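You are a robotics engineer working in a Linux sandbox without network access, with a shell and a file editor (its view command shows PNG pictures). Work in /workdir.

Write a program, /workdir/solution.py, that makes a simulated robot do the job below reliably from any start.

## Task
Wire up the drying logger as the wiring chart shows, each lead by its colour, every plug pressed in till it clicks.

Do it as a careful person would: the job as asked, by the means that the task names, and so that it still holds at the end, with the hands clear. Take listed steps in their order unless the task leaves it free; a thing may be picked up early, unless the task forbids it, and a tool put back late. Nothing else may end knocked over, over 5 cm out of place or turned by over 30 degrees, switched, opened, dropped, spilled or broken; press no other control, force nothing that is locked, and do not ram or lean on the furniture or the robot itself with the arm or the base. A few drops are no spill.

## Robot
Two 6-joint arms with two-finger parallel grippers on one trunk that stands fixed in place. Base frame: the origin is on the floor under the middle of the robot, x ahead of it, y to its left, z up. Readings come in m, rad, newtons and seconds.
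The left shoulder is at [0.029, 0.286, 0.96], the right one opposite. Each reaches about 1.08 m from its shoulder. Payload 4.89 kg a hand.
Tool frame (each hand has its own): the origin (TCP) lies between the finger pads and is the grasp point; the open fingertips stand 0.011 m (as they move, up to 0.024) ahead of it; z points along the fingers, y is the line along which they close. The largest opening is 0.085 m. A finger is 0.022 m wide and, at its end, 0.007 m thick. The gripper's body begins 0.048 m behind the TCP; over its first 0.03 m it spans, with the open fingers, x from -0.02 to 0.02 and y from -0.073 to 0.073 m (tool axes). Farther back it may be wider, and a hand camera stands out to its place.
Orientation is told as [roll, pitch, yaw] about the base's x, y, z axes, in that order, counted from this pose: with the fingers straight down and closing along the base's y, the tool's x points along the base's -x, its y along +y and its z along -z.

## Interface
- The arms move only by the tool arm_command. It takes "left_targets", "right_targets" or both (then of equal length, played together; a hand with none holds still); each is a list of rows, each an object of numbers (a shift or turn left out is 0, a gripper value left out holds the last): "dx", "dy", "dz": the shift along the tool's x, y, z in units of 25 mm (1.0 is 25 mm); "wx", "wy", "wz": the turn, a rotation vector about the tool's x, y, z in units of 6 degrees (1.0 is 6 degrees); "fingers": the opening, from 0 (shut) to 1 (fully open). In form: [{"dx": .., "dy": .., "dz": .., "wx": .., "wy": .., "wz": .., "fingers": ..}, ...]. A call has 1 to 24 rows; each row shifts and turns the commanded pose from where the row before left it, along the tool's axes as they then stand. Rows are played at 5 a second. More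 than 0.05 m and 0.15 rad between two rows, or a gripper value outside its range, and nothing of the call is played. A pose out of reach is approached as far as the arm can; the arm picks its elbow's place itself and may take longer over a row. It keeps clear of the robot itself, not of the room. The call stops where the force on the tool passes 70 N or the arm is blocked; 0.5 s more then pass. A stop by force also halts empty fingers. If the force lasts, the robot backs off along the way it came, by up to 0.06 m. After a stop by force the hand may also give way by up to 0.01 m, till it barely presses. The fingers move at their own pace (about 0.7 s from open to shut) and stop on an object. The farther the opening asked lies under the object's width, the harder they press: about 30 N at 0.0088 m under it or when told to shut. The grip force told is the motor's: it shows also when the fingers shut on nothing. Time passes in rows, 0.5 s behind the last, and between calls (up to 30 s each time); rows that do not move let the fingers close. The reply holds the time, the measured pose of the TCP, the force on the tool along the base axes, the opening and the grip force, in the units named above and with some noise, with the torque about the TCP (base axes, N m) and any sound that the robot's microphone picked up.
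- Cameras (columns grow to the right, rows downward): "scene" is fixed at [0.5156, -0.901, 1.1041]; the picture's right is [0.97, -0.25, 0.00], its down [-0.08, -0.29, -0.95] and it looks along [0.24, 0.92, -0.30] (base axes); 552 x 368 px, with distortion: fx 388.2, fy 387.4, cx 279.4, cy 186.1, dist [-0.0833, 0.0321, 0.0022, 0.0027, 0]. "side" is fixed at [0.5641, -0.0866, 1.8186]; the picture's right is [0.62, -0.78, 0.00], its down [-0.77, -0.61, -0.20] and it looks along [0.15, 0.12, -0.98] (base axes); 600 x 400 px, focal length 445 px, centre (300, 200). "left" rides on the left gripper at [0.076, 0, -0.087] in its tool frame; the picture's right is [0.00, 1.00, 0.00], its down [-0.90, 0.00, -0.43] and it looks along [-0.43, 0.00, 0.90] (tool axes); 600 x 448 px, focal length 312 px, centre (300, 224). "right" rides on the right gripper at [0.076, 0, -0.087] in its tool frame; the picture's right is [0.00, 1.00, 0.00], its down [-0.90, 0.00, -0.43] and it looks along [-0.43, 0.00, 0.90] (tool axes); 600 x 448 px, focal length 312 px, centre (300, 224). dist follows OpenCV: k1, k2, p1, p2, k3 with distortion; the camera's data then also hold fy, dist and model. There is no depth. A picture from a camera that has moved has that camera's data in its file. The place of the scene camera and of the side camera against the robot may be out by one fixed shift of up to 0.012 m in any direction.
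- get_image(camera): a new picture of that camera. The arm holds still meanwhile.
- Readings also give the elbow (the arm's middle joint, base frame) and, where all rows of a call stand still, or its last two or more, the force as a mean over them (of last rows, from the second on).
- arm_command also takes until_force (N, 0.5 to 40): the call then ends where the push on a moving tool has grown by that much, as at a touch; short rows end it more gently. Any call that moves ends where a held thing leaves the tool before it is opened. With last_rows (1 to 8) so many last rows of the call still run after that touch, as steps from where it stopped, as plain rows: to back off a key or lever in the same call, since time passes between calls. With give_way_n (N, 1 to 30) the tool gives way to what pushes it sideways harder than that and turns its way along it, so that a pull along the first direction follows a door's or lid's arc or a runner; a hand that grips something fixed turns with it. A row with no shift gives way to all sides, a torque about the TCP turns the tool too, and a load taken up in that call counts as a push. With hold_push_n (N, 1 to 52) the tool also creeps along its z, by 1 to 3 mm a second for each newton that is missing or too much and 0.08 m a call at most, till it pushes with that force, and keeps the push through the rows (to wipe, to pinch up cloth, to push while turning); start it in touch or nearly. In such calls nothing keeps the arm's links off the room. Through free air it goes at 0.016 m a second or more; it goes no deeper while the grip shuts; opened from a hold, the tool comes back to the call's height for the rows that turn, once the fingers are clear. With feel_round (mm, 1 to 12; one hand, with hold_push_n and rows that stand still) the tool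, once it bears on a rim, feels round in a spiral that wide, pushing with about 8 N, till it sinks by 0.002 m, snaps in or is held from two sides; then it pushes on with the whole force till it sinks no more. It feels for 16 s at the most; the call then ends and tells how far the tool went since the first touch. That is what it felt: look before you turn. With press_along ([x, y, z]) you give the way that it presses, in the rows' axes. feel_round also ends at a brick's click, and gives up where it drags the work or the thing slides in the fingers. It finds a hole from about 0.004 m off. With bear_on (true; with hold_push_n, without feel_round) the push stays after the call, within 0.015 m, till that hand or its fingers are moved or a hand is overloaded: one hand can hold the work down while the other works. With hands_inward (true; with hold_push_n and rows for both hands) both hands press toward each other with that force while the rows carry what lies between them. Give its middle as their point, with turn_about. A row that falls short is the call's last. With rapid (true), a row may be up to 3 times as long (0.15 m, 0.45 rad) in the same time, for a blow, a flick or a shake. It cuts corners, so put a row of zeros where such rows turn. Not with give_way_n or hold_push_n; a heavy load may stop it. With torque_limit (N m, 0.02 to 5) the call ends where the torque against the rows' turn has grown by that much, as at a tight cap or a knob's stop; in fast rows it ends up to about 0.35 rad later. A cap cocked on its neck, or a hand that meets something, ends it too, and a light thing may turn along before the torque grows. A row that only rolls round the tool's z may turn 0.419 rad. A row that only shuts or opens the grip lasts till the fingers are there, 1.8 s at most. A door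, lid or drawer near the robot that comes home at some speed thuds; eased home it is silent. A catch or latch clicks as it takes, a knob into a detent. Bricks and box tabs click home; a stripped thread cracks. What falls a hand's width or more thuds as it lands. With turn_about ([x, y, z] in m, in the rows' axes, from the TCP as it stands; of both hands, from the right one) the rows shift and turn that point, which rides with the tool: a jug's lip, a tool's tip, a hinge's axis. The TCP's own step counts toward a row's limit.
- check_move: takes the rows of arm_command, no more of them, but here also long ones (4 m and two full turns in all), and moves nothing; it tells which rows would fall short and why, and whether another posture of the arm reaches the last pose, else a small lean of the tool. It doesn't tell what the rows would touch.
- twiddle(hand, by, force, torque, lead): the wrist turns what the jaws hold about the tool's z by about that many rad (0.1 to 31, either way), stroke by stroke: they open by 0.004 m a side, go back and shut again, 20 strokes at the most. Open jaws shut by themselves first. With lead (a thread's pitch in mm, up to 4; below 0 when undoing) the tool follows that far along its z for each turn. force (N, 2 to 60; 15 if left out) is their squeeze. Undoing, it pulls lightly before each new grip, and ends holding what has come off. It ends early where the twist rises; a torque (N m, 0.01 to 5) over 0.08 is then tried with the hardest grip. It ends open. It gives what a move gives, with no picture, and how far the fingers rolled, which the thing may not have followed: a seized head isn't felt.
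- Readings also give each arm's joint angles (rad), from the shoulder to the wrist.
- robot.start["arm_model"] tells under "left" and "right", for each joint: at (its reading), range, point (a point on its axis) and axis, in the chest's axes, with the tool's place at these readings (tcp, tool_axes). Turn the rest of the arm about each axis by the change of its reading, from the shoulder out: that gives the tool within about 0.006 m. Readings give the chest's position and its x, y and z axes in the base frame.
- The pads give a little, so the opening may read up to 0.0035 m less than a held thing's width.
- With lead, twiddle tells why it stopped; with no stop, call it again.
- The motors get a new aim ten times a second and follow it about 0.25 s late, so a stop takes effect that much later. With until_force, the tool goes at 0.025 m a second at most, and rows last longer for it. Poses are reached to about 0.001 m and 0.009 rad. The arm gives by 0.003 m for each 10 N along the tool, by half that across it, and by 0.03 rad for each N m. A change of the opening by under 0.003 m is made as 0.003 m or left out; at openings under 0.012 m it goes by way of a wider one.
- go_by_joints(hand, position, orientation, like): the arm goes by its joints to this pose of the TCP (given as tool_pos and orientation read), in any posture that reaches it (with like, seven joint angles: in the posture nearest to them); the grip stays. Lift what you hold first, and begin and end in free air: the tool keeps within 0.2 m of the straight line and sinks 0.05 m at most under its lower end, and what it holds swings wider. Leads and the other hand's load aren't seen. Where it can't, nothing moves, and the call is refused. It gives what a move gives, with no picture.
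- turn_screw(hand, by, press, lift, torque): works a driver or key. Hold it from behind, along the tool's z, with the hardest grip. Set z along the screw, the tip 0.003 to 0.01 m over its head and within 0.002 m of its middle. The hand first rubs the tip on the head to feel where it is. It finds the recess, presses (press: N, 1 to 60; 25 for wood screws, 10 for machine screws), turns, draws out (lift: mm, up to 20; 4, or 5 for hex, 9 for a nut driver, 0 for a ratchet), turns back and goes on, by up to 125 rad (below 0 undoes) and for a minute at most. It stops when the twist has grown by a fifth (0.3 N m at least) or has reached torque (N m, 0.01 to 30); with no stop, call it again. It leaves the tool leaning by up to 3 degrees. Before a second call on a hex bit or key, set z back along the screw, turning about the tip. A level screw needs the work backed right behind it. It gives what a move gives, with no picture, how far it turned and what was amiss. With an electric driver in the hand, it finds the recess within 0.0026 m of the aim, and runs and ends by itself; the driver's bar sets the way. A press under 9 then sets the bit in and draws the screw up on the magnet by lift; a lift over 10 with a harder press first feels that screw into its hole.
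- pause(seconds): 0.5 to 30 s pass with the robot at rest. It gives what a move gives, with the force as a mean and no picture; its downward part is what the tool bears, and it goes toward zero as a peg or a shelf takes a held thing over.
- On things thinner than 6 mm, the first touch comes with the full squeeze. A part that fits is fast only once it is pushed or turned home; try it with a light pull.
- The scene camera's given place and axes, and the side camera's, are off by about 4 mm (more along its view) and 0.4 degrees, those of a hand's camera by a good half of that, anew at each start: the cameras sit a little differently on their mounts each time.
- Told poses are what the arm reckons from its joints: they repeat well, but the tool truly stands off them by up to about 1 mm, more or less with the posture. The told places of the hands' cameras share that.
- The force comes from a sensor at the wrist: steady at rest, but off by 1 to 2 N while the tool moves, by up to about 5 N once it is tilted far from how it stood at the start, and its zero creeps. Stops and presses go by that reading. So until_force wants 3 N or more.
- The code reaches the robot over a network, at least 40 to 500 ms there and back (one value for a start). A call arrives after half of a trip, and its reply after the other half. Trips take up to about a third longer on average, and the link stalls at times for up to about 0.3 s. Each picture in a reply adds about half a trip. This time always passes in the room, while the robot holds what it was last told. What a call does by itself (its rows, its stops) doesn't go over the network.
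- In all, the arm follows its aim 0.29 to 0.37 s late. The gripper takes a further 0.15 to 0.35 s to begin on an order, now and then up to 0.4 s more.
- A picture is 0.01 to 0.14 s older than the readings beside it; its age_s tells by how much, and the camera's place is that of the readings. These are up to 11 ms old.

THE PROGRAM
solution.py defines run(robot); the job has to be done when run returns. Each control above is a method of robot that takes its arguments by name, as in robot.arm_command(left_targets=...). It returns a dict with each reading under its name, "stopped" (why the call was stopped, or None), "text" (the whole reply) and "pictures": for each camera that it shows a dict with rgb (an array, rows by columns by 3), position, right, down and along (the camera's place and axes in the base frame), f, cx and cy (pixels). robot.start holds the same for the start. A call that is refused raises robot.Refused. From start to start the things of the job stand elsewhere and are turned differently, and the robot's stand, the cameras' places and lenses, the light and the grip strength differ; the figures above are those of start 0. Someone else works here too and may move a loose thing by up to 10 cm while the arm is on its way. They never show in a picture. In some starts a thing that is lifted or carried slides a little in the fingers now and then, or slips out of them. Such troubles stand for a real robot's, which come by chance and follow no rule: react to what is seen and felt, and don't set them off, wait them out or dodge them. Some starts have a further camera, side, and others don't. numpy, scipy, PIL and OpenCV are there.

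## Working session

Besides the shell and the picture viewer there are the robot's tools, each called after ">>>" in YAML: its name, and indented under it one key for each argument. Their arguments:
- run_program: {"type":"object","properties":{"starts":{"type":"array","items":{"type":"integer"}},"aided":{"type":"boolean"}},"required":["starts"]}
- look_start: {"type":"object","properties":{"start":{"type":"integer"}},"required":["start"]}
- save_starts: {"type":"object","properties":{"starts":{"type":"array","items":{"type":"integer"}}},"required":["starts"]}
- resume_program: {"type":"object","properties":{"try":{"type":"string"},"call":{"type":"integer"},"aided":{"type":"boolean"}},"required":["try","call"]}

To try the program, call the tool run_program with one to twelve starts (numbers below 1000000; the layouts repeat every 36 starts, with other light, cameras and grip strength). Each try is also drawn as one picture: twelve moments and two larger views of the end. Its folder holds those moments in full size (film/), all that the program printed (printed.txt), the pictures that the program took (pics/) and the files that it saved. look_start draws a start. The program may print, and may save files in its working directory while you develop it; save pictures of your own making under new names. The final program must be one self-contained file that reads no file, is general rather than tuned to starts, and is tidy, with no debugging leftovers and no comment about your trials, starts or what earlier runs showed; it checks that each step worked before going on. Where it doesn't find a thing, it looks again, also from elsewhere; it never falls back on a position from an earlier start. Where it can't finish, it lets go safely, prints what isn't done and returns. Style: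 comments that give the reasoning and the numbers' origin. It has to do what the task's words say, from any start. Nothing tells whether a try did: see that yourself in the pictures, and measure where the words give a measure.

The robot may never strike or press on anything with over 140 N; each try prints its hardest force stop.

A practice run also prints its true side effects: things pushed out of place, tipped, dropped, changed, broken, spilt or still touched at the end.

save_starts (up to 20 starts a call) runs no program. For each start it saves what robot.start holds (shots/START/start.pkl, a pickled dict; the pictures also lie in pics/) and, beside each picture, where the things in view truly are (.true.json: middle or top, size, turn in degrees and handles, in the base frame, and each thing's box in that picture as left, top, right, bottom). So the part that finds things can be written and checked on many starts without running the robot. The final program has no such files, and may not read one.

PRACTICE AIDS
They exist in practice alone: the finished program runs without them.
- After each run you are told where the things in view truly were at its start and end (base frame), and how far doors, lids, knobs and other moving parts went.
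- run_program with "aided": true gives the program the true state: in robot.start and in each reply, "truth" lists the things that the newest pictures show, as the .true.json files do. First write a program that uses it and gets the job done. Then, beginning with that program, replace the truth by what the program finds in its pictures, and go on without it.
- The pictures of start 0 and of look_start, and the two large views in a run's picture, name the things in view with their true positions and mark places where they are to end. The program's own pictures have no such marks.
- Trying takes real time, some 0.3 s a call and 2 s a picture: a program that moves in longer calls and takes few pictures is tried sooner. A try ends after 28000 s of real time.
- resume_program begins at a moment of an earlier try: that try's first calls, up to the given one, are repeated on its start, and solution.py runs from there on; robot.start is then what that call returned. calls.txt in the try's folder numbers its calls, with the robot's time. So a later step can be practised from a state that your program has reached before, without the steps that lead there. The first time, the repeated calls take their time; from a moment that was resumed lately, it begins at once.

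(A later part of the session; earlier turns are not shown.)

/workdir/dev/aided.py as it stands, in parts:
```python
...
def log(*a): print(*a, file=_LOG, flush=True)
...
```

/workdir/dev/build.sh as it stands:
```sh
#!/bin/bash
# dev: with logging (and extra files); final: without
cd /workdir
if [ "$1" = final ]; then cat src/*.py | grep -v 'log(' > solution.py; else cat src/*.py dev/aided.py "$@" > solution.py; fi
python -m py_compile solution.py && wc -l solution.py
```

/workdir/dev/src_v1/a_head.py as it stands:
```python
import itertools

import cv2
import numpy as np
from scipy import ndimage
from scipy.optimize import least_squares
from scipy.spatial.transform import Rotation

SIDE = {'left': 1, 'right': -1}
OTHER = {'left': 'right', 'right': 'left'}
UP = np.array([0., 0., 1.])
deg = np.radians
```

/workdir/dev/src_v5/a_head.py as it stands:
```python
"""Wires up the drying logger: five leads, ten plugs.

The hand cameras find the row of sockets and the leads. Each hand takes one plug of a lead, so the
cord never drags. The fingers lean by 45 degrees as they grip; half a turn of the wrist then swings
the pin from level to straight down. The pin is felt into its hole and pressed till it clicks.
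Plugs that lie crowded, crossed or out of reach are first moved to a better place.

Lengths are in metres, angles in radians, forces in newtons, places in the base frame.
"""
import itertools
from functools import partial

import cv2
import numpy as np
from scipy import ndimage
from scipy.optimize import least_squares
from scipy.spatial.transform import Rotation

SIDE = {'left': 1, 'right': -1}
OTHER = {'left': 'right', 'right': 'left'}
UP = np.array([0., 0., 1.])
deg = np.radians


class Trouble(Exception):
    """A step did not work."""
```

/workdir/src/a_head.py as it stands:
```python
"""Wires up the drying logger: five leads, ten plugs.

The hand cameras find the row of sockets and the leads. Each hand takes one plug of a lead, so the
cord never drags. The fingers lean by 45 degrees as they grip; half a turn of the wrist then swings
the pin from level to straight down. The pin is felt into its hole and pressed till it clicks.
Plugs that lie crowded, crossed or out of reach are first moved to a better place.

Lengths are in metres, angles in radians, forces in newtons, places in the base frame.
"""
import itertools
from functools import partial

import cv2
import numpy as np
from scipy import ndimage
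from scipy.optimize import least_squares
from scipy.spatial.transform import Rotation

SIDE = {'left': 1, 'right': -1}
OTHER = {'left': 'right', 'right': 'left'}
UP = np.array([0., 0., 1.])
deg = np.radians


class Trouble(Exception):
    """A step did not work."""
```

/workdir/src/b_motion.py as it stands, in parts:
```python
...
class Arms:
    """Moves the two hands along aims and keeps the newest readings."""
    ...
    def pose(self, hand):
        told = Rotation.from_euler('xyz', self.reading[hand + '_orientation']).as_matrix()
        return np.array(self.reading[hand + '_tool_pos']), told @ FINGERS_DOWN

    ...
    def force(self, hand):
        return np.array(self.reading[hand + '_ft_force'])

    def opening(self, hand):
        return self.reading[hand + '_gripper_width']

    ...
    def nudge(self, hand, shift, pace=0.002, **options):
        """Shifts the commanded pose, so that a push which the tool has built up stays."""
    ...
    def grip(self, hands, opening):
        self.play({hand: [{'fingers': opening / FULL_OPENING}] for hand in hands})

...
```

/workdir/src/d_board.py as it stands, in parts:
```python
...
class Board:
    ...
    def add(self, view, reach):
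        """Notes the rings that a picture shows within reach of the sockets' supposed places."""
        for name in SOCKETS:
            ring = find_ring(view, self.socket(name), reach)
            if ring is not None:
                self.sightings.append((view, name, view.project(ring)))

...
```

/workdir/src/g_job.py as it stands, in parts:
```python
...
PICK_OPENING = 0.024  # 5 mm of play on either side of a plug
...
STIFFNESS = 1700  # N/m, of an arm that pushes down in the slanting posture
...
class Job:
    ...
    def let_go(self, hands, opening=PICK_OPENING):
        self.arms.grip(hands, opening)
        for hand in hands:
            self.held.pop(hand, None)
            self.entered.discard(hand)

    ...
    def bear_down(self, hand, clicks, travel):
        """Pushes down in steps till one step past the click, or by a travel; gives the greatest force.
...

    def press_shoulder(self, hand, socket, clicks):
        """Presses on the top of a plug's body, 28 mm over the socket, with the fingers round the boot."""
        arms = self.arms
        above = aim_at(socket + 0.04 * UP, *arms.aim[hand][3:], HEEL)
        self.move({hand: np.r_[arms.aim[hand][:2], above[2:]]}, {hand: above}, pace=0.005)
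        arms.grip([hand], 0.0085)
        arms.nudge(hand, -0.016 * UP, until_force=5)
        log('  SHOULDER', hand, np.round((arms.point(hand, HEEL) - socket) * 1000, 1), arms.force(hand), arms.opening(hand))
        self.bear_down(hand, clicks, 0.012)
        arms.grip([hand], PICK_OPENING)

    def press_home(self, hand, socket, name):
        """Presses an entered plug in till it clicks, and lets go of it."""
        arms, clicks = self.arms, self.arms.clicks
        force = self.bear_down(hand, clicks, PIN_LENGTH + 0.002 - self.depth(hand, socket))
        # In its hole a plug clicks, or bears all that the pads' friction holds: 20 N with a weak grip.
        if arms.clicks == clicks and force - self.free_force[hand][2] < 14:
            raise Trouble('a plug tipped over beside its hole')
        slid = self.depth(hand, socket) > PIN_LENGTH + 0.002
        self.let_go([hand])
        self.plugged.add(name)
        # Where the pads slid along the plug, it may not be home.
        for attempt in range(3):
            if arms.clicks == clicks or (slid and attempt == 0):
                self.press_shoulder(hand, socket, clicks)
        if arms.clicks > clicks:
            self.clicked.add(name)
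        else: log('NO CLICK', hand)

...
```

>>> run_program:
  starts: [201,202,203,204,205,206,207,208,210,211,213,214]

```text
start 201: the program ran to its end; ended at 562 s after 296 calls; force stops 0; side effects: none; picture: runs/034_start201/film.png
truly, at the start (base frame, m): green lead middle [0.656, 0.106, 0.743]; green plug middle [0.765, 0.151, 0.746], turned -82.0 degrees; green plug middle [0.773, 0.095, 0.746], turned -82.0 degrees; blue lead middle [0.705, 0.271, 0.743]; blue plug middle [0.822, 0.287, 0.746], turned -96.0 degrees; blue plug middle [0.816, 0.232, 0.746], turned -96.0 degrees; white lead middle [0.702, -0.006, 0.743]; white plug middle [0.819, -0.022, 0.746], turned -111.0 degrees; white plug middle [0.799, -0.074, 0.746], turned -111.0 degrees; yellow lead middle [0.617, -0.323, 0.742]; yellow plug middle [0.728, -0.284, 0.746], turned -85.0 degrees; yellow plug middle [0.734, -0.339, 0.746], turned -85.0 degrees; red lead middle [0.629, -0.173, 0.742]; red plug middle [0.712, -0.089, 0.746], turned -59.0 degrees; red plug middle [0.741, -0.137, 0.746], turned -59.0 degrees
truly, at the end (base frame, m): green lead middle [0.862, 0.224, 0.796]; green plug middle [0.885, 0.33, 0.797], turned 82.0 degrees; green plug middle [0.885, 0.115, 0.801], turned 102.0 degrees; blue lead middle [0.861, 0.1, 0.794]; blue plug middle [0.885, 0.215, 0.797], turned 82.0 degrees; blue plug middle [0.885, 0.001, 0.801], turned 103.0 degrees; white lead middle [0.86, -0.062, 0.797]; white plug middle [0.885, 0.039, 0.801], turned 80.0 degrees; white plug middle [0.885, -0.16, 0.797], turned 100.0 degrees; yellow lead middle [0.859, -0.146, 0.798]; yellow plug middle [0.885, -0.037, 0.801], turned 79.0 degrees; yellow plug middle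 [0.885, -0.255, 0.797], turned 100.0 degrees; red lead middle [0.867, -0.212, 0.809]; red plug middle [0.885, -0.075, 0.801], turned 82.0 degrees; red plug middle [0.885, -0.35, 0.797], turned 104.0 degrees
All ten plugs clicked home.

start 202: the program ran to its end; ended at 595 s after 314 calls; force stops 1, the hardest at 70 N; side effects: none; picture: runs/034_start202/film.png
truly, at the start (base frame, m): green lead middle [0.675, 0.221, 0.744]; green plug middle [0.793, 0.223, 0.746], turned -102.0 degrees; green plug middle [0.781, 0.168, 0.746], turned -104.0 degrees; blue lead middle [0.712, 0.31, 0.743]; blue plug middle [0.823, 0.352, 0.746], turned -83.0 degrees; blue plug middle [0.828, 0.297, 0.746], turned -85.0 degrees; white lead middle [0.708, 0.007, 0.743]; white plug middle [0.811, 0.063, 0.746], turned -75.0 degrees; white plug middle [0.826, 0.009, 0.746], turned -75.0 degrees; yellow lead middle [0.681, -0.404, 0.743]; yellow plug middle [0.765, -0.321, 0.746], turned -59.0 degrees; yellow plug middle [0.794, -0.369, 0.746], turned -59.0 degrees; red lead middle [0.606, -0.153, 0.742]; red plug middle [0.71, -0.097, 0.746], turned -75.0 degrees; red plug middle [0.724, -0.151, 0.746], turned -75.0 degrees
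truly, at the end (base frame, m): green lead middle [0.862, 0.223, 0.796]; green plug middle [0.885, 0.33, 0.797], turned 83.0 degrees; green plug middle [0.885, 0.115, 0.801], turned 103.0 degrees; blue lead middle [0.858, 0.107, 0.798]; blue plug middle [0.885, 0.215, 0.797], turned 83.0 degrees; blue plug middle [0.885, 0.001, 0.801], turned 103.0 degrees; white lead middle [0.859, -0.05, 0.793]; white plug middle [0.885, 0.039, 0.801], turned 84.0 degrees; white plug middle [0.885, -0.16, 0.797], turned 105.0 degrees; yellow lead middle [0.858, -0.146, 0.799]; yellow plug middle [0.885, -0.037, 0.801], turned 78.0 degrees; yellow plug middle [0.885, -0.255, 0.797], turned 99.0 degrees; red lead middle [0.865, -0.212, 0.809]; red plug middle [0.885, -0.075, 0.801], turned 78.0 degrees; red plug middle [0.885, -0.35, 0.797], turned 107.0 degrees
All ten plugs clicked home.

start 203: the program ran to its end; ended at 658 s after 321 calls; force stops 0; side effects: none; picture: runs/034_start203/film.png
truly, at the start (base frame, m): green lead middle [0.639, 0.176, 0.743]; green plug middle [0.752, 0.143, 0.746], turned -120.0 degrees; green plug middle [0.724, 0.094, 0.746], turned -120.0 degrees; blue lead middle [0.596, 0.338, 0.741]; blue plug middle [0.713, 0.351, 0.746], turned -97.0 degrees; blue plug middle [0.706, 0.297, 0.746], turned -97.0 degrees; white lead middle [0.689, -0.048, 0.743]; white plug middle [0.784, 0.019, 0.746], turned -71.0 degrees; white plug middle [0.807, -0.032, 0.746], turned -69.0 degrees; yellow lead middle [0.612, -0.363, 0.742]; yellow plug middle [0.709, -0.295, 0.746], turned -69.0 degrees; yellow plug middle [0.729, -0.347, 0.746], turned -69.0 degrees; red lead middle [0.677, -0.084, 0.745]; red plug middle [0.788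, -0.124, 0.747], turned -123.0 degrees; red plug middle [0.758, -0.171, 0.746], turned -119.0 degrees
truly, at the end (base frame, m): green lead middle [0.865, 0.224, 0.796]; green plug middle [0.885, 0.33, 0.797], turned 83.0 degrees; green plug middle [0.885, 0.115, 0.801], turned 105.0 degrees; blue lead middle [0.858, 0.101, 0.794]; blue plug middle [0.885, 0.215, 0.797], turned 75.0 degrees; blue plug middle [0.885, 0.001, 0.801], turned 105.0 degrees; white lead middle [0.855, -0.061, 0.797]; white plug middle [0.885, 0.039, 0.801], turned 81.0 degrees; white plug middle [0.885, -0.16, 0.797], turned 99.0 degrees; yellow lead middle [0.863, -0.133, 0.794]; yellow plug middle [0.885, -0.037, 0.801], turned 84.0 degrees; yellow plug middle [0.885, -0.255, 0.797], turned 102.0 degrees; red lead middle [0.867, -0.212, 0.808]; red plug middle [0.885, -0.075, 0.801], turned 71.0 degrees; red plug middle [0.885, -0.35, 0.797], turned 100.0 degrees
All ten plugs clicked home.

start 204: the program ran to its end; ended at 607 s after 317 calls; force stops 0; side effects: none; picture: runs/034_start204/film.png
truly, at the start (base frame, m): green lead middle [0.71, 0.199, 0.743]; green plug middle [0.827, 0.199, 0.746], turned -103.0 degrees; green plug middle [0.814, 0.145, 0.746], turned -103.0 degrees; blue lead middle [0.648, 0.255, 0.744]; blue plug middle [0.747, 0.321, 0.746], turned -70.0 degrees; blue plug middle [0.765, 0.267, 0.747], turned -70.0 degrees; white lead middle [0.659, -0.053, 0.743]; white plug middle [0.774, -0.027, 0.746], turned -91.0 degrees; white plug middle [0.772, -0.083, 0.746], turned -91.0 degrees; yellow lead middle [0.642, -0.343, 0.743]; yellow plug middle [0.742, -0.281, 0.746], turned -72.0 degrees; yellow plug middle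 [0.759, -0.334, 0.746], turned -72.0 degrees; red lead middle [0.703, -0.229, 0.743]; red plug middle [0.799, -0.162, 0.746], turned -67.0 degrees; red plug middle [0.821, -0.214, 0.746], turned -67.0 degrees
truly, at the end (base frame, m): green lead middle [0.861, 0.222, 0.796]; green plug middle [0.885, 0.33, 0.797], turned 81.0 degrees; green plug middle [0.885, 0.115, 0.801], turned 102.0 degrees; blue lead middle [0.865, 0.105, 0.798]; blue plug middle [0.885, 0.215, 0.797], turned 84.0 degrees; blue plug middle [0.885, 0.001, 0.801], turned 104.0 degrees; white lead middle [0.861, -0.052, 0.793]; white plug middle [0.885, 0.039, 0.801], turned 86.0 degrees; white plug middle [0.885, -0.16, 0.797], turned 103.0 degrees; yellow lead middle [0.859, -0.146, 0.798]; yellow plug middle [0.885, -0.037, 0.801], turned 83.0 degrees; yellow plug middle [0.885, -0.255, 0.797], turned 104.0 degrees; red lead middle [0.868, -0.212, 0.807]; red plug middle [0.885, -0.075, 0.801], turned 82.0 degrees; red plug middle [0.885, -0.35, 0.797], turned 102.0 degrees
All ten plugs clicked home.

start 205: the program ran to its end; ended at 687 s after 358 calls; force stops 0; side effects: none; picture: runs/034_start205/film.png
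truly, at the start (base frame, m): green lead middle [0.632, 0.074, 0.744]; green plug middle [0.725, 0.151, 0.746], turned -66.0 degrees; green plug middle [0.746, 0.098, 0.747], turned -63.0 degrees; blue lead middle [0.703, 0.357, 0.743]; blue plug middle [0.813, 0.4, 0.746], turned -82.0 degrees; blue plug middle [0.82, 0.345, 0.746], turned -82.0 degrees; white lead middle [0.663, 0.014, 0.744]; white plug middle [0.774, 0.057, 0.746], turned -82.0 degrees; white plug middle [0.78, 0.003, 0.746], turned -83.0 degrees; yellow lead middle [0.65, -0.298, 0.743]; yellow plug middle [0.767, -0.286, 0.746], turned -98.0 degrees; yellow plug middle [0.759, -0.342, 0.746], turned -98.0 degrees; red lead middle [0.687, -0.078, 0.743]; red plug middle [0.8, -0.047, 0.746], turned -87.0 degrees; red plug middle [0.803, -0.103, 0.746], turned -89.0 degrees
truly, at the end (base frame, m): green lead middle [0.862, 0.219, 0.797]; green plug middle [0.885, 0.33, 0.797], turned 84.0 degrees; green plug middle [0.885, 0.115, 0.801], turned 106.0 degrees; blue lead middle [0.869, 0.095, 0.8]; blue plug middle [0.885, 0.215, 0.797], turned 84.0 degrees; blue plug middle [0.885, 0.001, 0.801], turned 103.0 degrees; white lead middle [0.86, -0.061, 0.798]; white plug middle [0.885, 0.039, 0.801], turned 81.0 degrees; white plug middle [0.885, -0.16, 0.797], turned 110.0 degrees; yellow lead middle [0.862, -0.132, 0.794]; yellow plug middle [0.885, -0.037, 0.801], turned 81.0 degrees; yellow plug middle [0.885, -0.255, 0.797], turned 104.0 degrees; red lead middle [0.862, -0.211, 0.812]; red plug middle [0.885, -0.075, 0.801], turned 80.0 degrees; red plug middle [0.885, -0.35, 0.797], turned 101.0 degrees
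All ten plugs clicked home.

start 206: the program ran to its end; ended at 580 s after 300 calls; force stops 0; side effects: none; picture: runs/034_start206/film.png
truly, at the start (base frame, m): green lead middle [0.677, 0.058, 0.743]; green plug middle [0.77, 0.131, 0.746], turned -66.0 degrees; green plug middle [0.793, 0.08, 0.746], turned -66.0 degrees; blue lead middle [0.701, 0.216, 0.743]; blue plug middle [0.781, 0.303, 0.746], turned -56.0 degrees; blue plug middle [0.812, 0.256, 0.746], turned -56.0 degrees; white lead middle [0.673, -0.059, 0.743]; white plug middle [0.754, 0.026, 0.746], turned -58.0 degrees; white plug middle [0.784, -0.021, 0.746], turned -58.0 degrees; yellow lead middle [0.684, -0.368, 0.743]; yellow plug middle [0.777, -0.312, 0.746], turned -69.0 degrees; yellow plug middle [0.795, -0.328, 0.746], turned -64.0 degrees; red lead middle [0.709, -0.239, 0.743]; red plug middle [0.809, -0.174, 0.746], turned -72.0 degrees; red plug middle [0.825, -0.227, 0.746], turned -71.0 degrees
truly, at the end (base frame, m): green lead middle [0.86, 0.222, 0.796]; green plug middle [0.885, 0.33, 0.797], turned 81.0 degrees; green plug middle [0.885, 0.115, 0.801], turned 103.0 degrees; blue lead middle [0.86, 0.1, 0.794]; blue plug middle [0.885, 0.215, 0.797], turned 82.0 degrees; blue plug middle [0.885, 0.001, 0.801], turned 104.0 degrees; white lead middle [0.856, -0.061, 0.797]; white plug middle [0.885, 0.039, 0.801], turned 80.0 degrees; white plug middle [0.885, -0.16, 0.797], turned 99.0 degrees; yellow lead middle [0.858, -0.147, 0.8]; yellow plug middle [0.885, -0.037, 0.801], turned 81.0 degrees; yellow plug middle [0.885, -0.255, 0.797], turned 98.0 degrees; red lead middle [0.869, -0.211, 0.808]; red plug middle [0.885, -0.075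, 0.801], turned 80.0 degrees; red plug middle [0.885, -0.35, 0.797], turned 100.0 degrees
All ten plugs clicked home.

start 207: the program ran to its end; ended at 655 s after 324 calls; force stops 0; side effects: none; picture: runs/034_start207/film.png
truly, at the start (base frame, m): green lead middle [0.698, 0.131, 0.743]; green plug middle [0.814, 0.153, 0.746], turned -93.0 degrees; green plug middle [0.811, 0.097, 0.746], turned -93.0 degrees; blue lead middle [0.673, 0.309, 0.743]; blue plug middle [0.785, 0.344, 0.746], turned -86.0 degrees; blue plug middle [0.789, 0.288, 0.746], turned -86.0 degrees; white lead middle [0.705, -0.075, 0.743]; white plug middle [0.814, -0.031, 0.746], turned -82.0 degrees; white plug middle [0.822, -0.086, 0.746], turned -82.0 degrees; yellow lead middle [0.592, -0.261, 0.74]; yellow plug middle [0.708, -0.252, 0.746], turned -103.0 degrees; yellow plug middle [0.701, -0.309, 0.746], turned -99.0 degrees; red lead middle [0.603, -0.163, 0.743]; red plug middle [0.706, -0.106, 0.747], turned -74.0 degrees; red plug middle [0.72, -0.16, 0.746], turned -78.0 degrees
truly, at the end (base frame, m): green lead middle [0.869, 0.225, 0.797]; green plug middle [0.885, 0.33, 0.797], turned 81.0 degrees; green plug middle [0.885, 0.115, 0.801], turned 103.0 degrees; blue lead middle [0.867, 0.092, 0.804]; blue plug middle [0.885, 0.215, 0.797], turned 84.0 degrees; blue plug middle [0.885, 0.001, 0.801], turned 103.0 degrees; white lead middle [0.859, -0.058, 0.798]; white plug middle [0.885, 0.039, 0.801], turned 80.0 degrees; white plug middle [0.885, -0.16, 0.797], turned 101.0 degrees; yellow lead middle [0.849, -0.145, 0.803]; yellow plug middle [0.885, -0.037, 0.801], turned 68.0 degrees; yellow plug middle [0.885, -0.255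, 0.797], turned 106.0 degrees; red lead middle [0.868, -0.213, 0.807]; red plug middle [0.885, -0.075, 0.801], turned 82.0 degrees; red plug middle [0.885, -0.35, 0.797], turned 106.0 degrees
All ten plugs clicked home.

start 208: the program ran to its end; ended at 744 s after 345 calls; force stops 0; side effects: none; picture: runs/034_start208/film.png
truly, at the start (base frame, m): green lead middle [0.702, 0.167, 0.743]; green plug middle [0.807, 0.221, 0.746], turned -76.0 degrees; green plug middle [0.82, 0.167, 0.746], turned -76.0 degrees; blue lead middle [0.711, 0.368, 0.743]; blue plug middle [0.825, 0.341, 0.746], turned -118.0 degrees; blue plug middle [0.799, 0.291, 0.746], turned -117.0 degrees; white lead middle [0.687, 0.007, 0.743]; white plug middle [0.802, -0.018, 0.746], turned -116.0 degrees; white plug middle [0.778, -0.068, 0.746], turned -116.0 degrees; yellow lead middle [0.706, -0.262, 0.743]; yellow plug middle [0.822, -0.284, 0.746], turned -114.0 degrees; yellow plug middle [0.799, -0.334, 0.746], turned -114.0 degrees; red lead middle [0.687, -0.161, 0.744]; red plug middle [0.805, -0.166, 0.746], turned -105.0 degrees; red plug middle [0.79, -0.22, 0.747], turned -108.0 degrees
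truly, at the end (base frame, m): green lead middle [0.86, 0.221, 0.796]; green plug middle [0.885, 0.33, 0.797], turned 81.0 degrees; green plug middle [0.885, 0.115, 0.801], turned 106.0 degrees; blue lead middle [0.86, 0.1, 0.795]; blue plug middle [0.885, 0.215, 0.797], turned 84.0 degrees; blue plug middle [0.885, 0.001, 0.801], turned 105.0 degrees; white lead middle [0.86, -0.061, 0.797]; white plug middle [0.885, 0.039, 0.801], turned 82.0 degrees; white plug middle [0.885, -0.16, 0.797], turned 105.0 degrees; yellow lead middle [0.862, -0.146, 0.797]; yellow plug middle [0.885, -0.037, 0.801], turned 80.0 degrees; yellow plug middle [0.885, -0.255, 0.797], turned 100.0 degrees; red lead middle [0.869, -0.213, 0.807]; red plug middle [0.885, -0.075, 0.801], turned 83.0 degrees; red plug middle [0.885, -0.35, 0.797], turned 104.0 degrees
All ten plugs clicked home.

start 210: the program ran to its end; ended at 600 s after 292 calls; force stops 0; side effects: none; picture: runs/034_start210/film.png
truly, at the start (base frame, m): green lead middle [0.672, 0.204, 0.743]; green plug middle [0.791, 0.185, 0.746], turned -116.0 degrees; green plug middle [0.766, 0.135, 0.746], turned -116.0 degrees; blue lead middle [0.583, 0.318, 0.739]; blue plug middle [0.7, 0.323, 0.746], turned -101.0 degrees; blue plug middle [0.69, 0.27, 0.746], turned -101.0 degrees; white lead middle [0.68, -0.043, 0.743]; white plug middle [0.761, 0.043, 0.746], turned -57.0 degrees; white plug middle [0.791, -0.004, 0.746], turned -57.0 degrees; yellow lead middle [0.596, -0.345, 0.741]; yellow plug middle [0.683, -0.265, 0.746], turned -61.0 degrees; yellow plug middle [0.71, -0.313, 0.746], turned -61.0 degrees; red lead middle [0.678, -0.195, 0.743]; red plug middle [0.773,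 -0.126, 0.746], turned -67.0 degrees; red plug middle [0.795, -0.177, 0.746], turned -67.0 degrees
truly, at the end (base frame, m): green lead middle [0.862, 0.222, 0.797]; green plug middle [0.885, 0.33, 0.797], turned 84.0 degrees; green plug middle [0.885, 0.115, 0.801], turned 105.0 degrees; blue lead middle [0.848, 0.108, 0.803]; blue plug middle [0.885, 0.215, 0.797], turned 67.0 degrees; blue plug middle [0.885, 0.001, 0.801], turned 106.0 degrees; white lead middle [0.857, -0.057, 0.792]; white plug middle [0.885, 0.039, 0.801], turned 81.0 degrees; white plug middle [0.885, -0.16, 0.797], turned 104.0 degrees; yellow lead middle [0.858, -0.143, 0.8]; yellow plug middle [0.885, -0.037, 0.801], turned 79.0 degrees; yellow plug middle [0.885, -0.255, 0.797], turned 105.0 degrees; red lead middle [0.868, -0.212, 0.808]; red plug middle [0.885, -0.075, 0.801], turned 83.0 degrees; red plug middle [0.885, -0.35, 0.797], turned 102.0 degrees
All ten plugs clicked home.

start 211: the program ran to its end; ended at 680 s after 326 calls; force stops 0; side effects: none; picture: runs/034_start211/film.png
truly, at the start (base frame, m): green lead middle [0.685, 0.238, 0.743]; green plug middle [0.802, 0.224, 0.746], turned -110.0 degrees; green plug middle [0.782, 0.172, 0.746], turned -111.0 degrees; blue lead middle [0.618, 0.367, 0.742]; blue plug middle [0.734, 0.348, 0.746], turned -113.0 degrees; blue plug middle [0.713, 0.3, 0.746], turned -113.0 degrees; white lead middle [0.689, 0.003, 0.743]; white plug middle [0.806, 0.011, 0.746], turned -100.0 degrees; white plug middle [0.797, -0.044, 0.746], turned -100.0 degrees; yellow lead middle [0.576, -0.289, 0.737]; yellow plug middle [0.693, -0.278, 0.746], turned -98.0 degrees; yellow plug middle [0.685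, -0.332, 0.746], turned -98.0 degrees; red lead middle [0.718, -0.184, 0.743]; red plug middle [0.803, -0.102, 0.746], turned -60.0 degrees; red plug middle [0.831, -0.151, 0.746], turned -60.0 degrees
truly, at the end (base frame, m): green lead middle [0.863, 0.219, 0.797]; green plug middle [0.885, 0.33, 0.797], turned 82.0 degrees; green plug middle [0.885, 0.115, 0.801], turned 103.0 degrees; blue lead middle [0.858, 0.108, 0.798]; blue plug middle [0.885, 0.215, 0.797], turned 81.0 degrees; blue plug middle [0.885, 0.001, 0.801], turned 105.0 degrees; white lead middle [0.857, -0.051, 0.792]; white plug middle [0.885, 0.039, 0.801], turned 81.0 degrees; white plug middle [0.885, -0.16, 0.797], turned 104.0 degrees; yellow lead middle [0.858, -0.141, 0.802]; yellow plug middle [0.885, -0.037, 0.801], turned 68.0 degrees; yellow plug middle [0.885, -0.255, 0.797], turned 102.0 degrees; red lead middle [0.868, -0.213, 0.807]; red plug middle [0.885, -0.075, 0.801], turned 79.0 degrees; red plug middle [0.885, -0.35, 0.797], turned 104.0 degrees
All ten plugs clicked home.

start 213: the program ran to its end; ended at 714 s after 327 calls; force stops 0; side effects: none; picture: runs/034_start213/film.png
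truly, at the start (base frame, m): green lead middle [0.699, 0.146, 0.744]; green plug middle [0.822, 0.177, 0.746], turned -87.0 degrees; green plug middle [0.806, 0.117, 0.746], turned -89.0 degrees; blue lead middle [0.685, 0.36, 0.743]; blue plug middle [0.803, 0.366, 0.746], turned -101.0 degrees; blue plug middle [0.792, 0.312, 0.746], turned -101.0 degrees; white lead middle [0.674, 0.04, 0.743]; white plug middle [0.79, 0.032, 0.746], turned -107.0 degrees; white plug middle [0.775, -0.022, 0.746], turned -108.0 degrees; yellow lead middle [0.647, -0.351, 0.744]; yellow plug middle [0.753, -0.299, 0.747], turned -76.0 degrees; yellow plug middle [0.765, -0.354, 0.746], turned -79.0 degrees; red lead middle [0.669, -0.256, 0.743]; red plug middle [0.742, -0.163, 0.746], turned -51.0 degrees; red plug middle [0.776, -0.207, 0.746], turned -53.0 degrees; standing book middle [0.778, -0.76, 0.877], turned -3.0 degrees
truly, at the end (base frame, m): green lead middle [0.86, 0.221, 0.796]; green plug middle [0.885, 0.33, 0.797], turned 83.0 degrees; green plug middle [0.885, 0.115, 0.801], turned 105.0 degrees; blue lead middle [0.857, 0.107, 0.799]; blue plug middle [0.885, 0.215, 0.797], turned 83.0 degrees; blue plug middle [0.885, 0.001, 0.801], turned 104.0 degrees; white lead middle [0.859, -0.056, 0.792]; white plug middle [0.885, 0.039, 0.801], turned 82.0 degrees; white plug middle [0.885, -0.16, 0.797], turned 105.0 degrees; yellow lead middle [0.861, -0.134, 0.794]; yellow plug middle [0.885, -0.037, 0.801], turned 81.0 degrees; yellow plug middle [0.885, -0.255, 0.797], turned 101.0 degrees; red lead middle [0.869, -0.209, 0.812]; red plug middle [0.885, -0.075, 0.801], turned 81.0 degrees; red plug middle [0.885, -0.35, 0.797], turned 100.0 degrees
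All ten plugs clicked home.

start 214: the program ran to its end; ended at 665 s after 315 calls; force stops 0; side effects: none; picture: runs/034_start214/film.png
truly, at the start (base frame, m): green lead middle [0.642, 0.134, 0.743]; green plug middle [0.74, 0.199, 0.746], turned -70.0 degrees; green plug middle [0.759, 0.147, 0.746], turned -70.0 degrees; blue lead middle [0.604, 0.273, 0.741]; blue plug middle [0.719, 0.296, 0.746], turned -92.0 degrees; blue plug middle [0.717, 0.241, 0.746], turned -92.0 degrees; white lead middle [0.68, -0.059, 0.743]; white plug middle [0.773, 0.013, 0.746], turned -66.0 degrees; white plug middle [0.796, -0.038, 0.746], turned -66.0 degrees; yellow lead middle [0.699, -0.285, 0.743]; yellow plug middle [0.8, -0.224, 0.746], turned -73.0 degrees; yellow plug middle [0.816, -0.277, 0.746], turned -73.0 degrees; red lead middle [0.659, -0.114, 0.744]; red plug middle [0.773, -0.094, 0.747], turned -95.0 degrees; red plug middle [0.775, -0.151, 0.746], turned -92.0 degrees
truly, at the end (base frame, m): green lead middle [0.864, 0.218, 0.797]; green plug middle [0.885, 0.33, 0.797], turned 82.0 degrees; green plug middle [0.885, 0.115, 0.801], turned 105.0 degrees; blue lead middle [0.86, 0.11, 0.798]; blue plug middle [0.885, 0.215, 0.797], turned 82.0 degrees; blue plug middle [0.885, 0.001, 0.801], turned 105.0 degrees; white lead middle [0.857, -0.052, 0.792]; white plug middle [0.885, 0.039, 0.801], turned 79.0 degrees; white plug middle [0.885, -0.16, 0.797], turned 103.0 degrees; yellow lead middle [0.867, -0.135, 0.799]; yellow plug middle [0.885, -0.037, 0.801], turned 83.0 degrees; yellow plug middle [0.885, -0.255, 0.797], turned 102.0 degrees; red lead middle [0.868, -0.211, 0.809]; red plug middle [0.885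, -0.075, 0.801], turned 84.0 degrees; red plug middle [0.885, -0.35, 0.797], turned 103.0 degrees
All ten plugs clicked home.
```

```bash
cd /workdir && grep -v -E '^[0-9]+ [0-9.]+ s (arm_command|get_image)$' runs/034_start202/calls.txt; python - <<'EOF'
L=[l.split() for l in open('/workdir/runs/034_start202/calls.txt') if l[0].isdigit()]
t=0; out=[]
for l in L:
    out.append(f"{l[0]}{'*' if l[3]=='get_image' else ''}:{float(l[1])-t:.1f}"); t=float(l[1])
print(' '.join(out))
EOF
ls runs/034_start202/film; cat runs/034_start202/printed.txt
```

```text
1:2.2 2*:0.1 3*:0.1 4:1.8 5*:0.1 6*:0.2 7:2.6 8*:0.1 9*:0.1 10:2.0 11*:0.1 12*:0.2 13:5.7 14:2.4 15*:0.1 16*:0.1 17:7.0 18:2.8 19*:0.1 20*:0.1 21:1.7 22*:0.1 23*:0.1 24:7.6 25*:0.1 26:2.4 27*:0.1 28:2.5 29*:0.1 30:6.6 31:1.2 32*:0.1 33:2.1 34:1.8 35:2.2 36:1.0 37:1.5 38:1.4 39:2.2 40:4.0 41*:0.1 42:2.1 43:1.7 44:2.2 45:1.0 46:1.3 47:1.4 48:5.6 49:3.3 50:1.6 51*:0.0 52*:0.2 53:1.6 54:1.0 55:3.5 56:1.3 57:3.1 58:2.0 59:0.9 60:3.7 61:1.4 62:2.8 63:2.7 64:1.3 65:1.4 66:1.3 67:1.4 68:2.2 69:1.3 70:1.4 71:1.4 72:1.3 73:1.4 74:1.1 75:9.2 76:2.6 77*:0.1 78*:0.1 79:1.6 80*:0.1 81*:0.2 82:7.1 83*:0.1 84:2.2 85*:0.1 86:6.6 87:1.1 88*:0.1 89:2.1 90:1.8 91:2.3 92:1.0 93:1.3 94:1.4 95:2.7 96:4.1 97*:0.3 98:2.1 99:1.8 100:2.2 101:0.9 102:1.6 103:1.4 104:5.6 105:3.0 106:1.6 107*:0.1 108*:0.1 109:1.6 110:1.0 111:3.4 112:1.2 113:2.9 114:2.3 115:2.2 116:0.9 117:3.4 118:1.2 119:2.6 120:2.2 121:1.3 122:1.4 123:1.3 124:1.4 125:2.4 126:1.4 127:1.3 128:1.4 129:1.3 130:2.3 131:9.2 132:2.8 133*:0.1 134*:0.2 135:1.6 136*:0.1 137*:0.1 138:7.8 139*:0.1 140:1.9 141:2.6 142:1.3 143:2.0 144:2.0 145:1.3 146:5.8 147:1.3 148*:0.0 149*:0.2 150:1.6 151*:0.1 152*:0.1 153:7.1 154:2.8 155*:0.1 156:2.0 157:1.8 158:2.3 159:0.9 160:1.6 161:1.4 162:3.2 163:3.8 164*:0.1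 165:2.0 166:1.8 167:2.2 168:0.9 169:1.6 170:1.4 171:5.6 172:3.4 173:1.6 174*:0.0 175*:0.2 176:1.6 177:1.0 178:3.4 179:1.2 180:3.4 181:1.0 182:3.5 183:1.4 184:3.0 185:2.2 186:1.3 187:1.4 188:1.3 189:2.2 190:1.4 191:1.3 192:1.4 193:2.0 194:8.8 195:2.4 196*:0.1 197*:0.1 198:1.7 199*:0.1 200*:0.1 201:6.8 202:3.2 203*:0.1 204:2.0 205:1.8 206:2.3 207:0.9 208:1.6 209:1.4 210:2.8 211:4.2 212*:0.1 213:2.1 214:1.8 215:2.2 216:0.9 217:1.4 218:1.4 219:5.6 220:2.9 221:1.6 222*:0.1 223*:0.2 224:1.6 225:0.9 226:3.7 227:1.1 228:3.4 229:1.0 230:3.4 231:1.4 232:3.3 233:1.4 234:1.4 235:1.3 236:1.8 237:1.4 238:1.3 239:1.4 240:1.3 241:2.2 242:9.0 243:2.4 244*:0.1 245*:0.1 246:1.6 247*:0.1 248*:0.1 249:6.9 250*:0.1 251:1.8 252:2.5 253:1.6 254:3.2 255:1.9 256:1.4 257:5.6 258:1.2 259*:0.1 260*:0.1 261:1.6 262*:0.1 263*:0.1 264:6.5 265:2.8 266*:0.0 267:2.0 268:1.8 269:2.2 270:1.0 271:1.3 272:1.4 273:2.2 274:4.0 275*:0.1 276:1.9 277:1.8 278:2.1 279:0.9 280:1.4 281:1.3 282:5.7 283:3.1 284:1.6 285*:0.1 286*:0.1 287:1.7 288:0.9 289:3.6 290:1.3 291:2.9 292:2.1 293:1.0 294:3.5 295:1.2 296:3.0 297:1.4 298:1.4 299:1.3 300:1.4 301:1.8 302:1.3 303:1.4 304:1.3 305:1.4 306:1.5 307:9.1 308:2.4 309*:0.1 310*:0.1 311:1.7 312*:0.0 313*:0.2 314:5.7
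00_0s.png
01_37s.png
02_60s.png
03_87s.png
04_113s.png
05_148s.png
06_195s.png
07_245s.png
08_307s.png
09_389s.png
10_492s.png
11_595s.png
All ten plugs clicked home.
```

View /workdir/runs/034_start202/film.png

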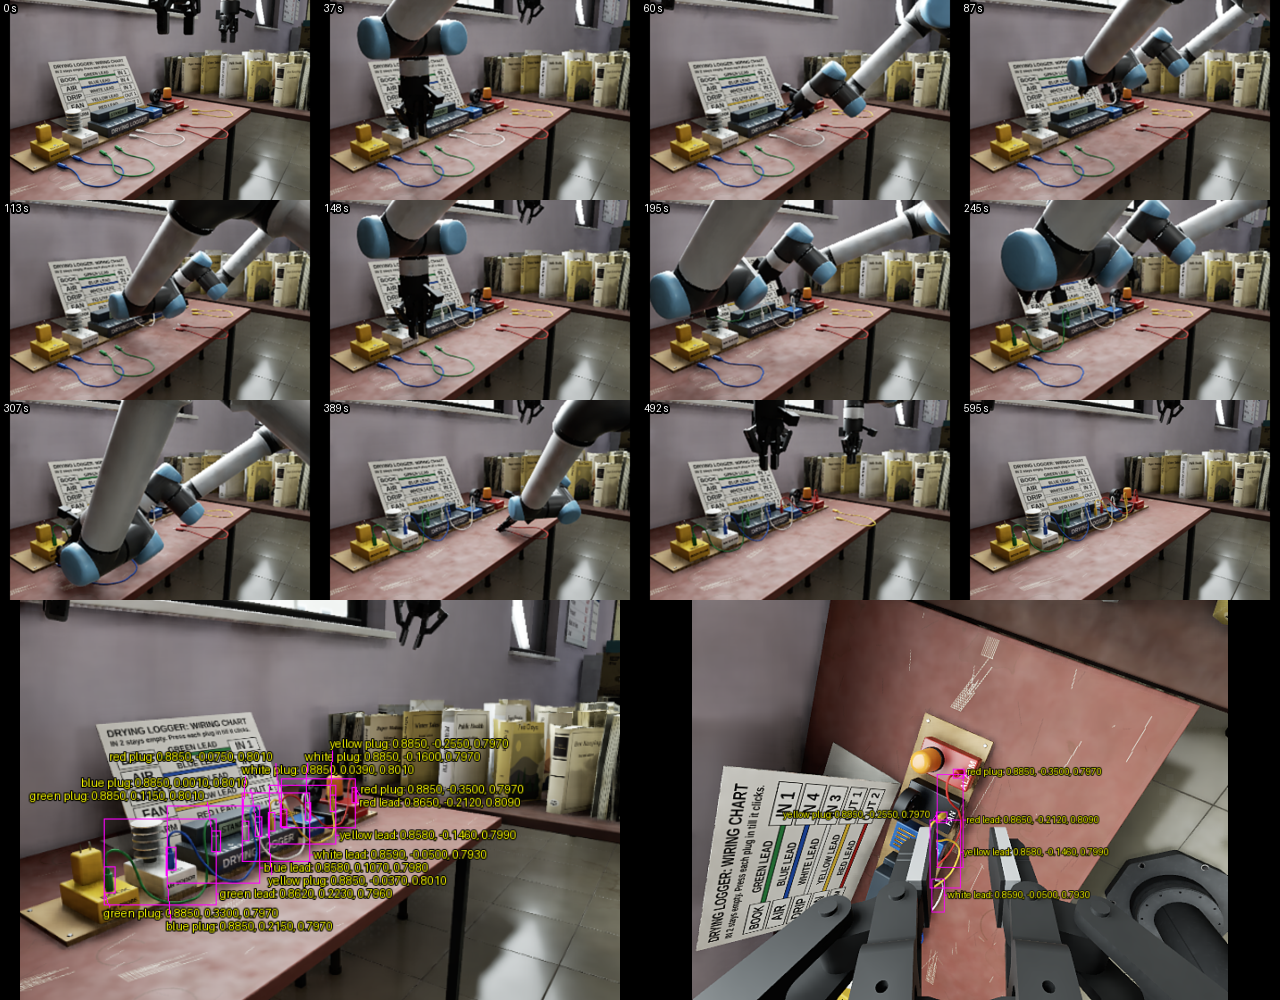

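```bash
cd /workdir && cat > solution.py <<'EOF'
def run(robot):
    print(robot.start['text'][:900])
    r = robot.get_image(camera='right')
EOF
```

```text
(no output)
```

>>> resume_program:
  try: "034_start202"
  call: 74

```text
start 202: the program ran to its end; ended at 127 s after 1 calls; force stops 1, the hardest at 70 N; side effects: none; picture: runs/035_start202/film.png
truly, at the start (base frame, m): green lead middle [0.675, 0.221, 0.744]; green plug middle [0.793, 0.223, 0.746], turned -102.0 degrees; green plug middle [0.781, 0.168, 0.746], turned -104.0 degrees; blue lead middle [0.712, 0.31, 0.743]; blue plug middle [0.823, 0.352, 0.746], turned -83.0 degrees; blue plug middle [0.828, 0.297, 0.746], turned -85.0 degrees; white lead middle [0.708, 0.007, 0.743]; white plug middle [0.811, 0.063, 0.746], turned -75.0 degrees; white plug middle [0.826, 0.009, 0.746], turned -75.0 degrees; yellow lead middle [0.681, -0.404, 0.743]; yellow plug middle [0.765, -0.321, 0.746], turned -59.0 degrees; yellow plug middle [0.794, -0.369, 0.746], turned -59.0 degrees; red lead middle [0.606, -0.153, 0.742]; red plug middle [0.71, -0.097, 0.746], turned -75.0 degrees; red plug middle [0.724, -0.151, 0.746], turned -75.0 degrees
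truly, at the end (base frame, m): green lead middle [0.675, 0.221, 0.744]; green plug middle [0.793, 0.223, 0.746], turned -102.0 degrees; green plug middle [0.781, 0.168, 0.746], turned -104.0 degrees; blue lead middle [0.712, 0.31, 0.743]; blue plug middle [0.823, 0.352, 0.746], turned -83.0 degrees; blue plug middle [0.828, 0.297, 0.746], turned -85.0 degrees; white lead middle [0.859, -0.058, 0.796]; white plug middle [0.885, 0.039, 0.801], turned 83.0 degrees; white plug middle [0.885, -0.16, 0.797], turned 105.0 degrees; yellow lead middle [0.681, -0.404, 0.743]; yellow plug middle [0.765, -0.321, 0.746], turned -59.0 degrees; yellow plug middle [0.794, -0.369, 0.746], turned -59.0 degrees; red lead middle [0.606, -0.153, 0.742]; red plug middle [0.71, -0.097, 0.746], turned -75.0 degrees; red plug middle [0.724, -0.151, 0.746], turned -75.0 degrees; wiring chart middle [1.126, -0.056, 0.873], turned -96.0 degrees
clock: 126.7
left_tool_pos: [0.8647, 0.0425, 0.8131]
left_orientation: [0.0, -0.822, -0.176]
left_ft_force: [0.1, 0.8, 4.5]
left_mean force: [-2.9, 2.36, 34.82]
left_wrist_torque: [0.04, 0.13, -0.04]
left_gripper_width: 0.0241
left_grip_force: 0.1
left_joint angles: [0.314, 1.019, 0.0, 1.34, 3.176, 1.672, 0.096]
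left_elbow: [0.402, 0.301, 1.1832]
right_tool_pos: [0.8661, -0.1633, 0.8137]
right_orientation: [-0.002, -0.829, 0.178]
right_ft_force: [0.5, -0.7, -0.4]
right_mean force: [0.56, -0.29, -0.93]
right_wrist_torque: [0.07, 0.02, 0.06]
right_gripper_width: 0.0235
right_grip_force: 0.1
right_joint angles: [0.141, 0.942, 0.0, 1.525, 3.297, 1.546, -0.024]
right_elbow: [0.4001, -0.364, 1.21]
left joints allow a turn about the tool's z of: [3.142, -2.967]
chest position: [0.0001, 0.0, 0.9598]
chest axes: [[1.0, 0.0, 0.0002], [0.0, 1.0, 0.0], [-0.0002, 0.0, 1.0]]
stops so far: 1, the harde
```

>>> resume_program:
  try: "034_start202"
  call: 73

```text
start 202: the program ran to its end; ended at 126 s after 1 calls; force stops 0; side effects: dl white lead a is still touched; picture: runs/036_start202/film.png
truly, at the start (base frame, m): green lead middle [0.675, 0.221, 0.744]; green plug middle [0.793, 0.223, 0.746], turned -102.0 degrees; green plug middle [0.781, 0.168, 0.746], turned -104.0 degrees; blue lead middle [0.712, 0.31, 0.743]; blue plug middle [0.823, 0.352, 0.746], turned -83.0 degrees; blue plug middle [0.828, 0.297, 0.746], turned -85.0 degrees; white lead middle [0.708, 0.007, 0.743]; white plug middle [0.811, 0.063, 0.746], turned -75.0 degrees; white plug middle [0.826, 0.009, 0.746], turned -75.0 degrees; yellow lead middle [0.681, -0.404, 0.743]; yellow plug middle [0.765, -0.321, 0.746], turned -59.0 degrees; yellow plug middle [0.794, -0.369, 0.746], turned -59.0 degrees; red lead middle [0.606, -0.153, 0.742]; red plug middle [0.71, -0.097, 0.746], turned -75.0 degrees; red plug middle [0.724, -0.151, 0.746], turned -75.0 degrees
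truly, at the end (base frame, m): green lead middle [0.675, 0.221, 0.744]; green plug middle [0.793, 0.223, 0.746], turned -102.0 degrees; green plug middle [0.781, 0.168, 0.746], turned -104.0 degrees; blue lead middle [0.712, 0.31, 0.743]; blue plug middle [0.823, 0.352, 0.746], turned -83.0 degrees; blue plug middle [0.828, 0.297, 0.746], turned -85.0 degrees; white lead middle [0.859, -0.058, 0.796]; white plug middle [0.885, 0.039, 0.801], turned 83.0 degrees; white plug middle [0.885, -0.16, 0.797], turned 105.0 degrees; yellow lead middle [0.681, -0.404, 0.743]; yellow plug middle [0.765, -0.321, 0.746], turned -59.0 degrees; yellow plug middle [0.794, -0.369, 0.746], turned -59.0 degrees; red lead middle [0.606, -0.153, 0.742]; red plug middle [0.71, -0.097, 0.746], turned -75.0 degrees; red plug middle [0.724, -0.151, 0.746], turned -75.0 degrees; wiring chart middle [1.126, -0.056, 0.873], turned -96.0 degrees
clock: 125.6
left_tool_pos: [0.8657, 0.0422, 0.8166]
left_orientation: [0.004, -0.827, -0.178]
left_ft_force: [-0.8, 2.3, 34.4]
left_wrist_torque: [-0.06, -0.56, -0.05]
left_gripper_width: 0.0129
left_grip_force: 42.8
left_joint angles: [0.316, 1.018, 0.0, 1.335, 3.176, 1.674, 0.093]
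left_elbow: [0.402, 0.3011, 1.1832]
right_tool_pos: [0.8656, -0.1633, 0.8146]
right_orientation: [-0.002, -0.831, 0.18]
right_ft_force: [0.4, -0.2, -0.8]
right_wrist_torque: [0.01, -0.04, 0.01]
right_gripper_width: 0.0235
right_grip_force: 0.1
right_joint angles: [0.141, 0.942, 0.0, 1.525, 3.297, 1.546, -0.024]
right_elbow: [0.3999, -0.3639, 1.2099]
left joints allow a turn about the tool's z of: [3.142, -2.967]
chest position: [-0.001, -0.0, 0.9598]
chest axes: [[1.0, 0.0, 0.001], [0.0, 1.0, 0.0], [-0.001, 0.0, 1.0]]
```

```bash
cd /workdir && cp dev/final_v2.py solution.py
```

```text
(no output)
```

```bash
cd /workdir && cat src/a_head.py src/b_motion.py > solution.py && cat >> solution.py <<'EOF'

def run(robot):
    arms = Arms(robot); h = 'left'
    def show(tag): print(tag, arms.reading['clock'], arms.pose(h)[0], arms.force(h), arms.opening(h), arms.reading['stopped'], arms.reading.get('heard'))
    show('start')
    for k in range(4):
        arms.nudge(h, 0.0045 * UP, pace=0.005); show('up')
        if arms.force(h)[2] < 8: break
    arms.grip([h], 0.024); show('open')
EOF
```

```text
(no output)
```

>>> resume_program:
  try: "034_start202"
  call: 73

```text
start 202: the program ran to its end; ended at 131 s after 5 calls; force stops 0; side effects: none; picture: runs/037_start202/film.png
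truly, at the start (base frame, m): green lead middle [0.675, 0.221, 0.744]; green plug middle [0.793, 0.223, 0.746], turned -102.0 degrees; green plug middle [0.781, 0.168, 0.746], turned -104.0 degrees; blue lead middle [0.712, 0.31, 0.743]; blue plug middle [0.823, 0.352, 0.746], turned -83.0 degrees; blue plug middle [0.828, 0.297, 0.746], turned -85.0 degrees; white lead middle [0.708, 0.007, 0.743]; white plug middle [0.811, 0.063, 0.746], turned -75.0 degrees; white plug middle [0.826, 0.009, 0.746], turned -75.0 degrees; yellow lead middle [0.681, -0.404, 0.743]; yellow plug middle [0.765, -0.321, 0.746], turned -59.0 degrees; yellow plug middle [0.794, -0.369, 0.746], turned -59.0 degrees; red lead middle [0.606, -0.153, 0.742]; red plug middle [0.71, -0.097, 0.746], turned -75.0 degrees; red plug middle [0.724, -0.151, 0.746], turned -75.0 degrees
truly, at the end (base frame, m): green lead middle [0.675, 0.221, 0.744]; green plug middle [0.793, 0.223, 0.746], turned -102.0 degrees; green plug middle [0.781, 0.168, 0.746], turned -104.0 degrees; blue lead middle [0.712, 0.31, 0.743]; blue plug middle [0.823, 0.352, 0.746], turned -83.0 degrees; blue plug middle [0.828, 0.297, 0.746], turned -85.0 degrees; white lead middle [0.859, -0.058, 0.796]; white plug middle [0.885, 0.039, 0.801], turned 83.0 degrees; white plug middle [0.885, -0.16, 0.797], turned 105.0 degrees; yellow lead middle [0.681, -0.404, 0.743]; yellow plug middle [0.765, -0.321, 0.746], turned -59.0 degrees; yellow plug middle [0.794, -0.369, 0.746], turned -59.0 degrees; red lead middle [0.606, -0.153, 0.742]; red plug middle [0.71, -0.097, 0.746], turned -75.0 degrees; red plug middle [0.724, -0.151, 0.746], turned -75.0 degrees; wiring chart middle [1.126, -0.056, 0.873], turned -96.0 degrees
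start 125.6 [0.8657 0.0422 0.8166] [-0.8  2.3 34.4] 0.0129 None None
up 126.5 [0.8657 0.0423 0.8167] [-1.7  1.1 28.8] 0.0129 None None
up 127.5 [0.8658 0.0423 0.8168] [-0.5  0.3 21.6] 0.0129 None None
up 128.4 [0.8659 0.0423 0.817 ] [ 0.7 -0.1 15.3] 0.0129 None None
up 129.4 [0.866  0.0423 0.8171] [ 1.1 -0.5  9.1] 0.0129 None None
open 131.4 [0.866  0.0423 0.8171] [0.4 0.6 0.8] 0.0235 None None
```

```bash
cd /workdir && cp dev/final_v2.py solution.py; grep -h -A1 -B5 SHOULDER runs/031_start180/log.txt | head -40
```

```text
  bear right 1.2 23.3 0.013  [-1.4 -1.3]
  bear left 7.1 13.1 0.013  [-1.3 -0.2]
  bear left 5.6 21.5 0.013  [-2.7 -0.1]
  bear left 1.1 23.9 0.013 snap [-1.2  1.7]
  bear left -2.8 26.6 0.013  [-1.8  1.8]
  SHOULDER left [ 1.4 -0.3 28.2] [1.9 1.  1.1] 0.0094
  bear left 11.4 10.2 0.0097  [-0.8  0. ]
--
  bear left 7.7 13.8 0.013  [-2.   1.7]
  bear left 5.5 17.9 0.013  [-1.3  0.7]
  bear left 0.9 21.0 0.013 snap [-1.3  0.7]
  bear left -0.9 26.1 0.013  [-1.8  1.2]
   [129] 252.3 stopped stopped in row 1 (left hand): the held thing left the tool; the commanded pose is now the measured one heard None 0.0094 0.0238
  SHOULDER left [ 2.6 -0.8 27.6] [1.6 1.  1.2] 0.0097
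  bear left 11.7 7.9 0.0097  [0.  0.2]
--
  bear right 7.5 16.2 0.013  [-1.2  0.3]
  bear right 5.7 23.1 0.013  [-1.5  0.4]
  bear right 1.4 26.0 0.013 snap [1.4 0.3]
  bear right -3.0 28.6 0.013  [ 1.  -0.2]
   [238] 475.5 stopped stopped in row 1 (right hand): the held thing left the tool; the commanded pose is now the measured one heard None 0.0238 0.0094
  SHOULDER right [-0.6  0.6 27. ] [-1.6 -2.4  3.6] 0.0094
  bear right 11.5 13.0 0.0094  [-3.2 -0.8]
--
  bear left 8.3 9.4 0.013  [-1.3  1. ]
  bear left 7.1 16.9 0.013  [-3.4  0.7]
  bear left 5.2 22.2 0.013  [-1.3  0.8]
  bear left 0.6 23.2 0.013 snap [-1.   0.9]
  bear left -2.9 25.8 0.013  [-0.9 -0.2]
  SHOULDER left [ 0.8  0.1 33.4] [1.2 0.5 0.1] 0.0086
  bear left 6.8 1.8 0.0086  [ 0.6 -0.4]
```

```bash
cd /workdir && python - <<'EOF'
p='src/g_job.py'; s=open(p).read()
def rep(a,b):
    global s
    assert s.count(a)==1,(a,s.count(a)); s=s.replace(a,b)
rep('''    def press_shoulder(self, hand, socket, clicks):
''','''    def release(self, hand):
        """Lets go after a push. All but 5 N come off first, or the sprung arm would drop onto the housing."""
        push = (self.arms.force(hand) - self.free_force[hand])[2]
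        self.arms.nudge(hand, max(push - 5, 0) / STIFFNESS * UP, pace=0.005)
        log('  eased', hand, '%.1f -> %.1f' % (push, (self.arms.force(hand) - self.free_force[hand])[2]), 'z', self.arms.pose(hand)[0][2])
        self.let_go([hand])
        log('  released z', self.arms.pose(hand)[0][2], '%.1f' % (self.arms.force(hand) - self.free_force[hand])[2])

    def press_shoulder(self, hand, socket, clicks):
''')
rep('''        self.bear_down(hand, clicks, 0.012)
        arms.grip([hand], PICK_OPENING)
''','''        self.bear_down(hand, clicks, 0.012)
        self.release(hand)
''')
rep('''        self.let_go([hand])
        self.plugged.add(name)
''','''        self.release(hand)
        self.plugged.add(name)
''')
open(p,'w').write(s)
EOF
dev/build.sh
```

```text
1398 solution.py
```

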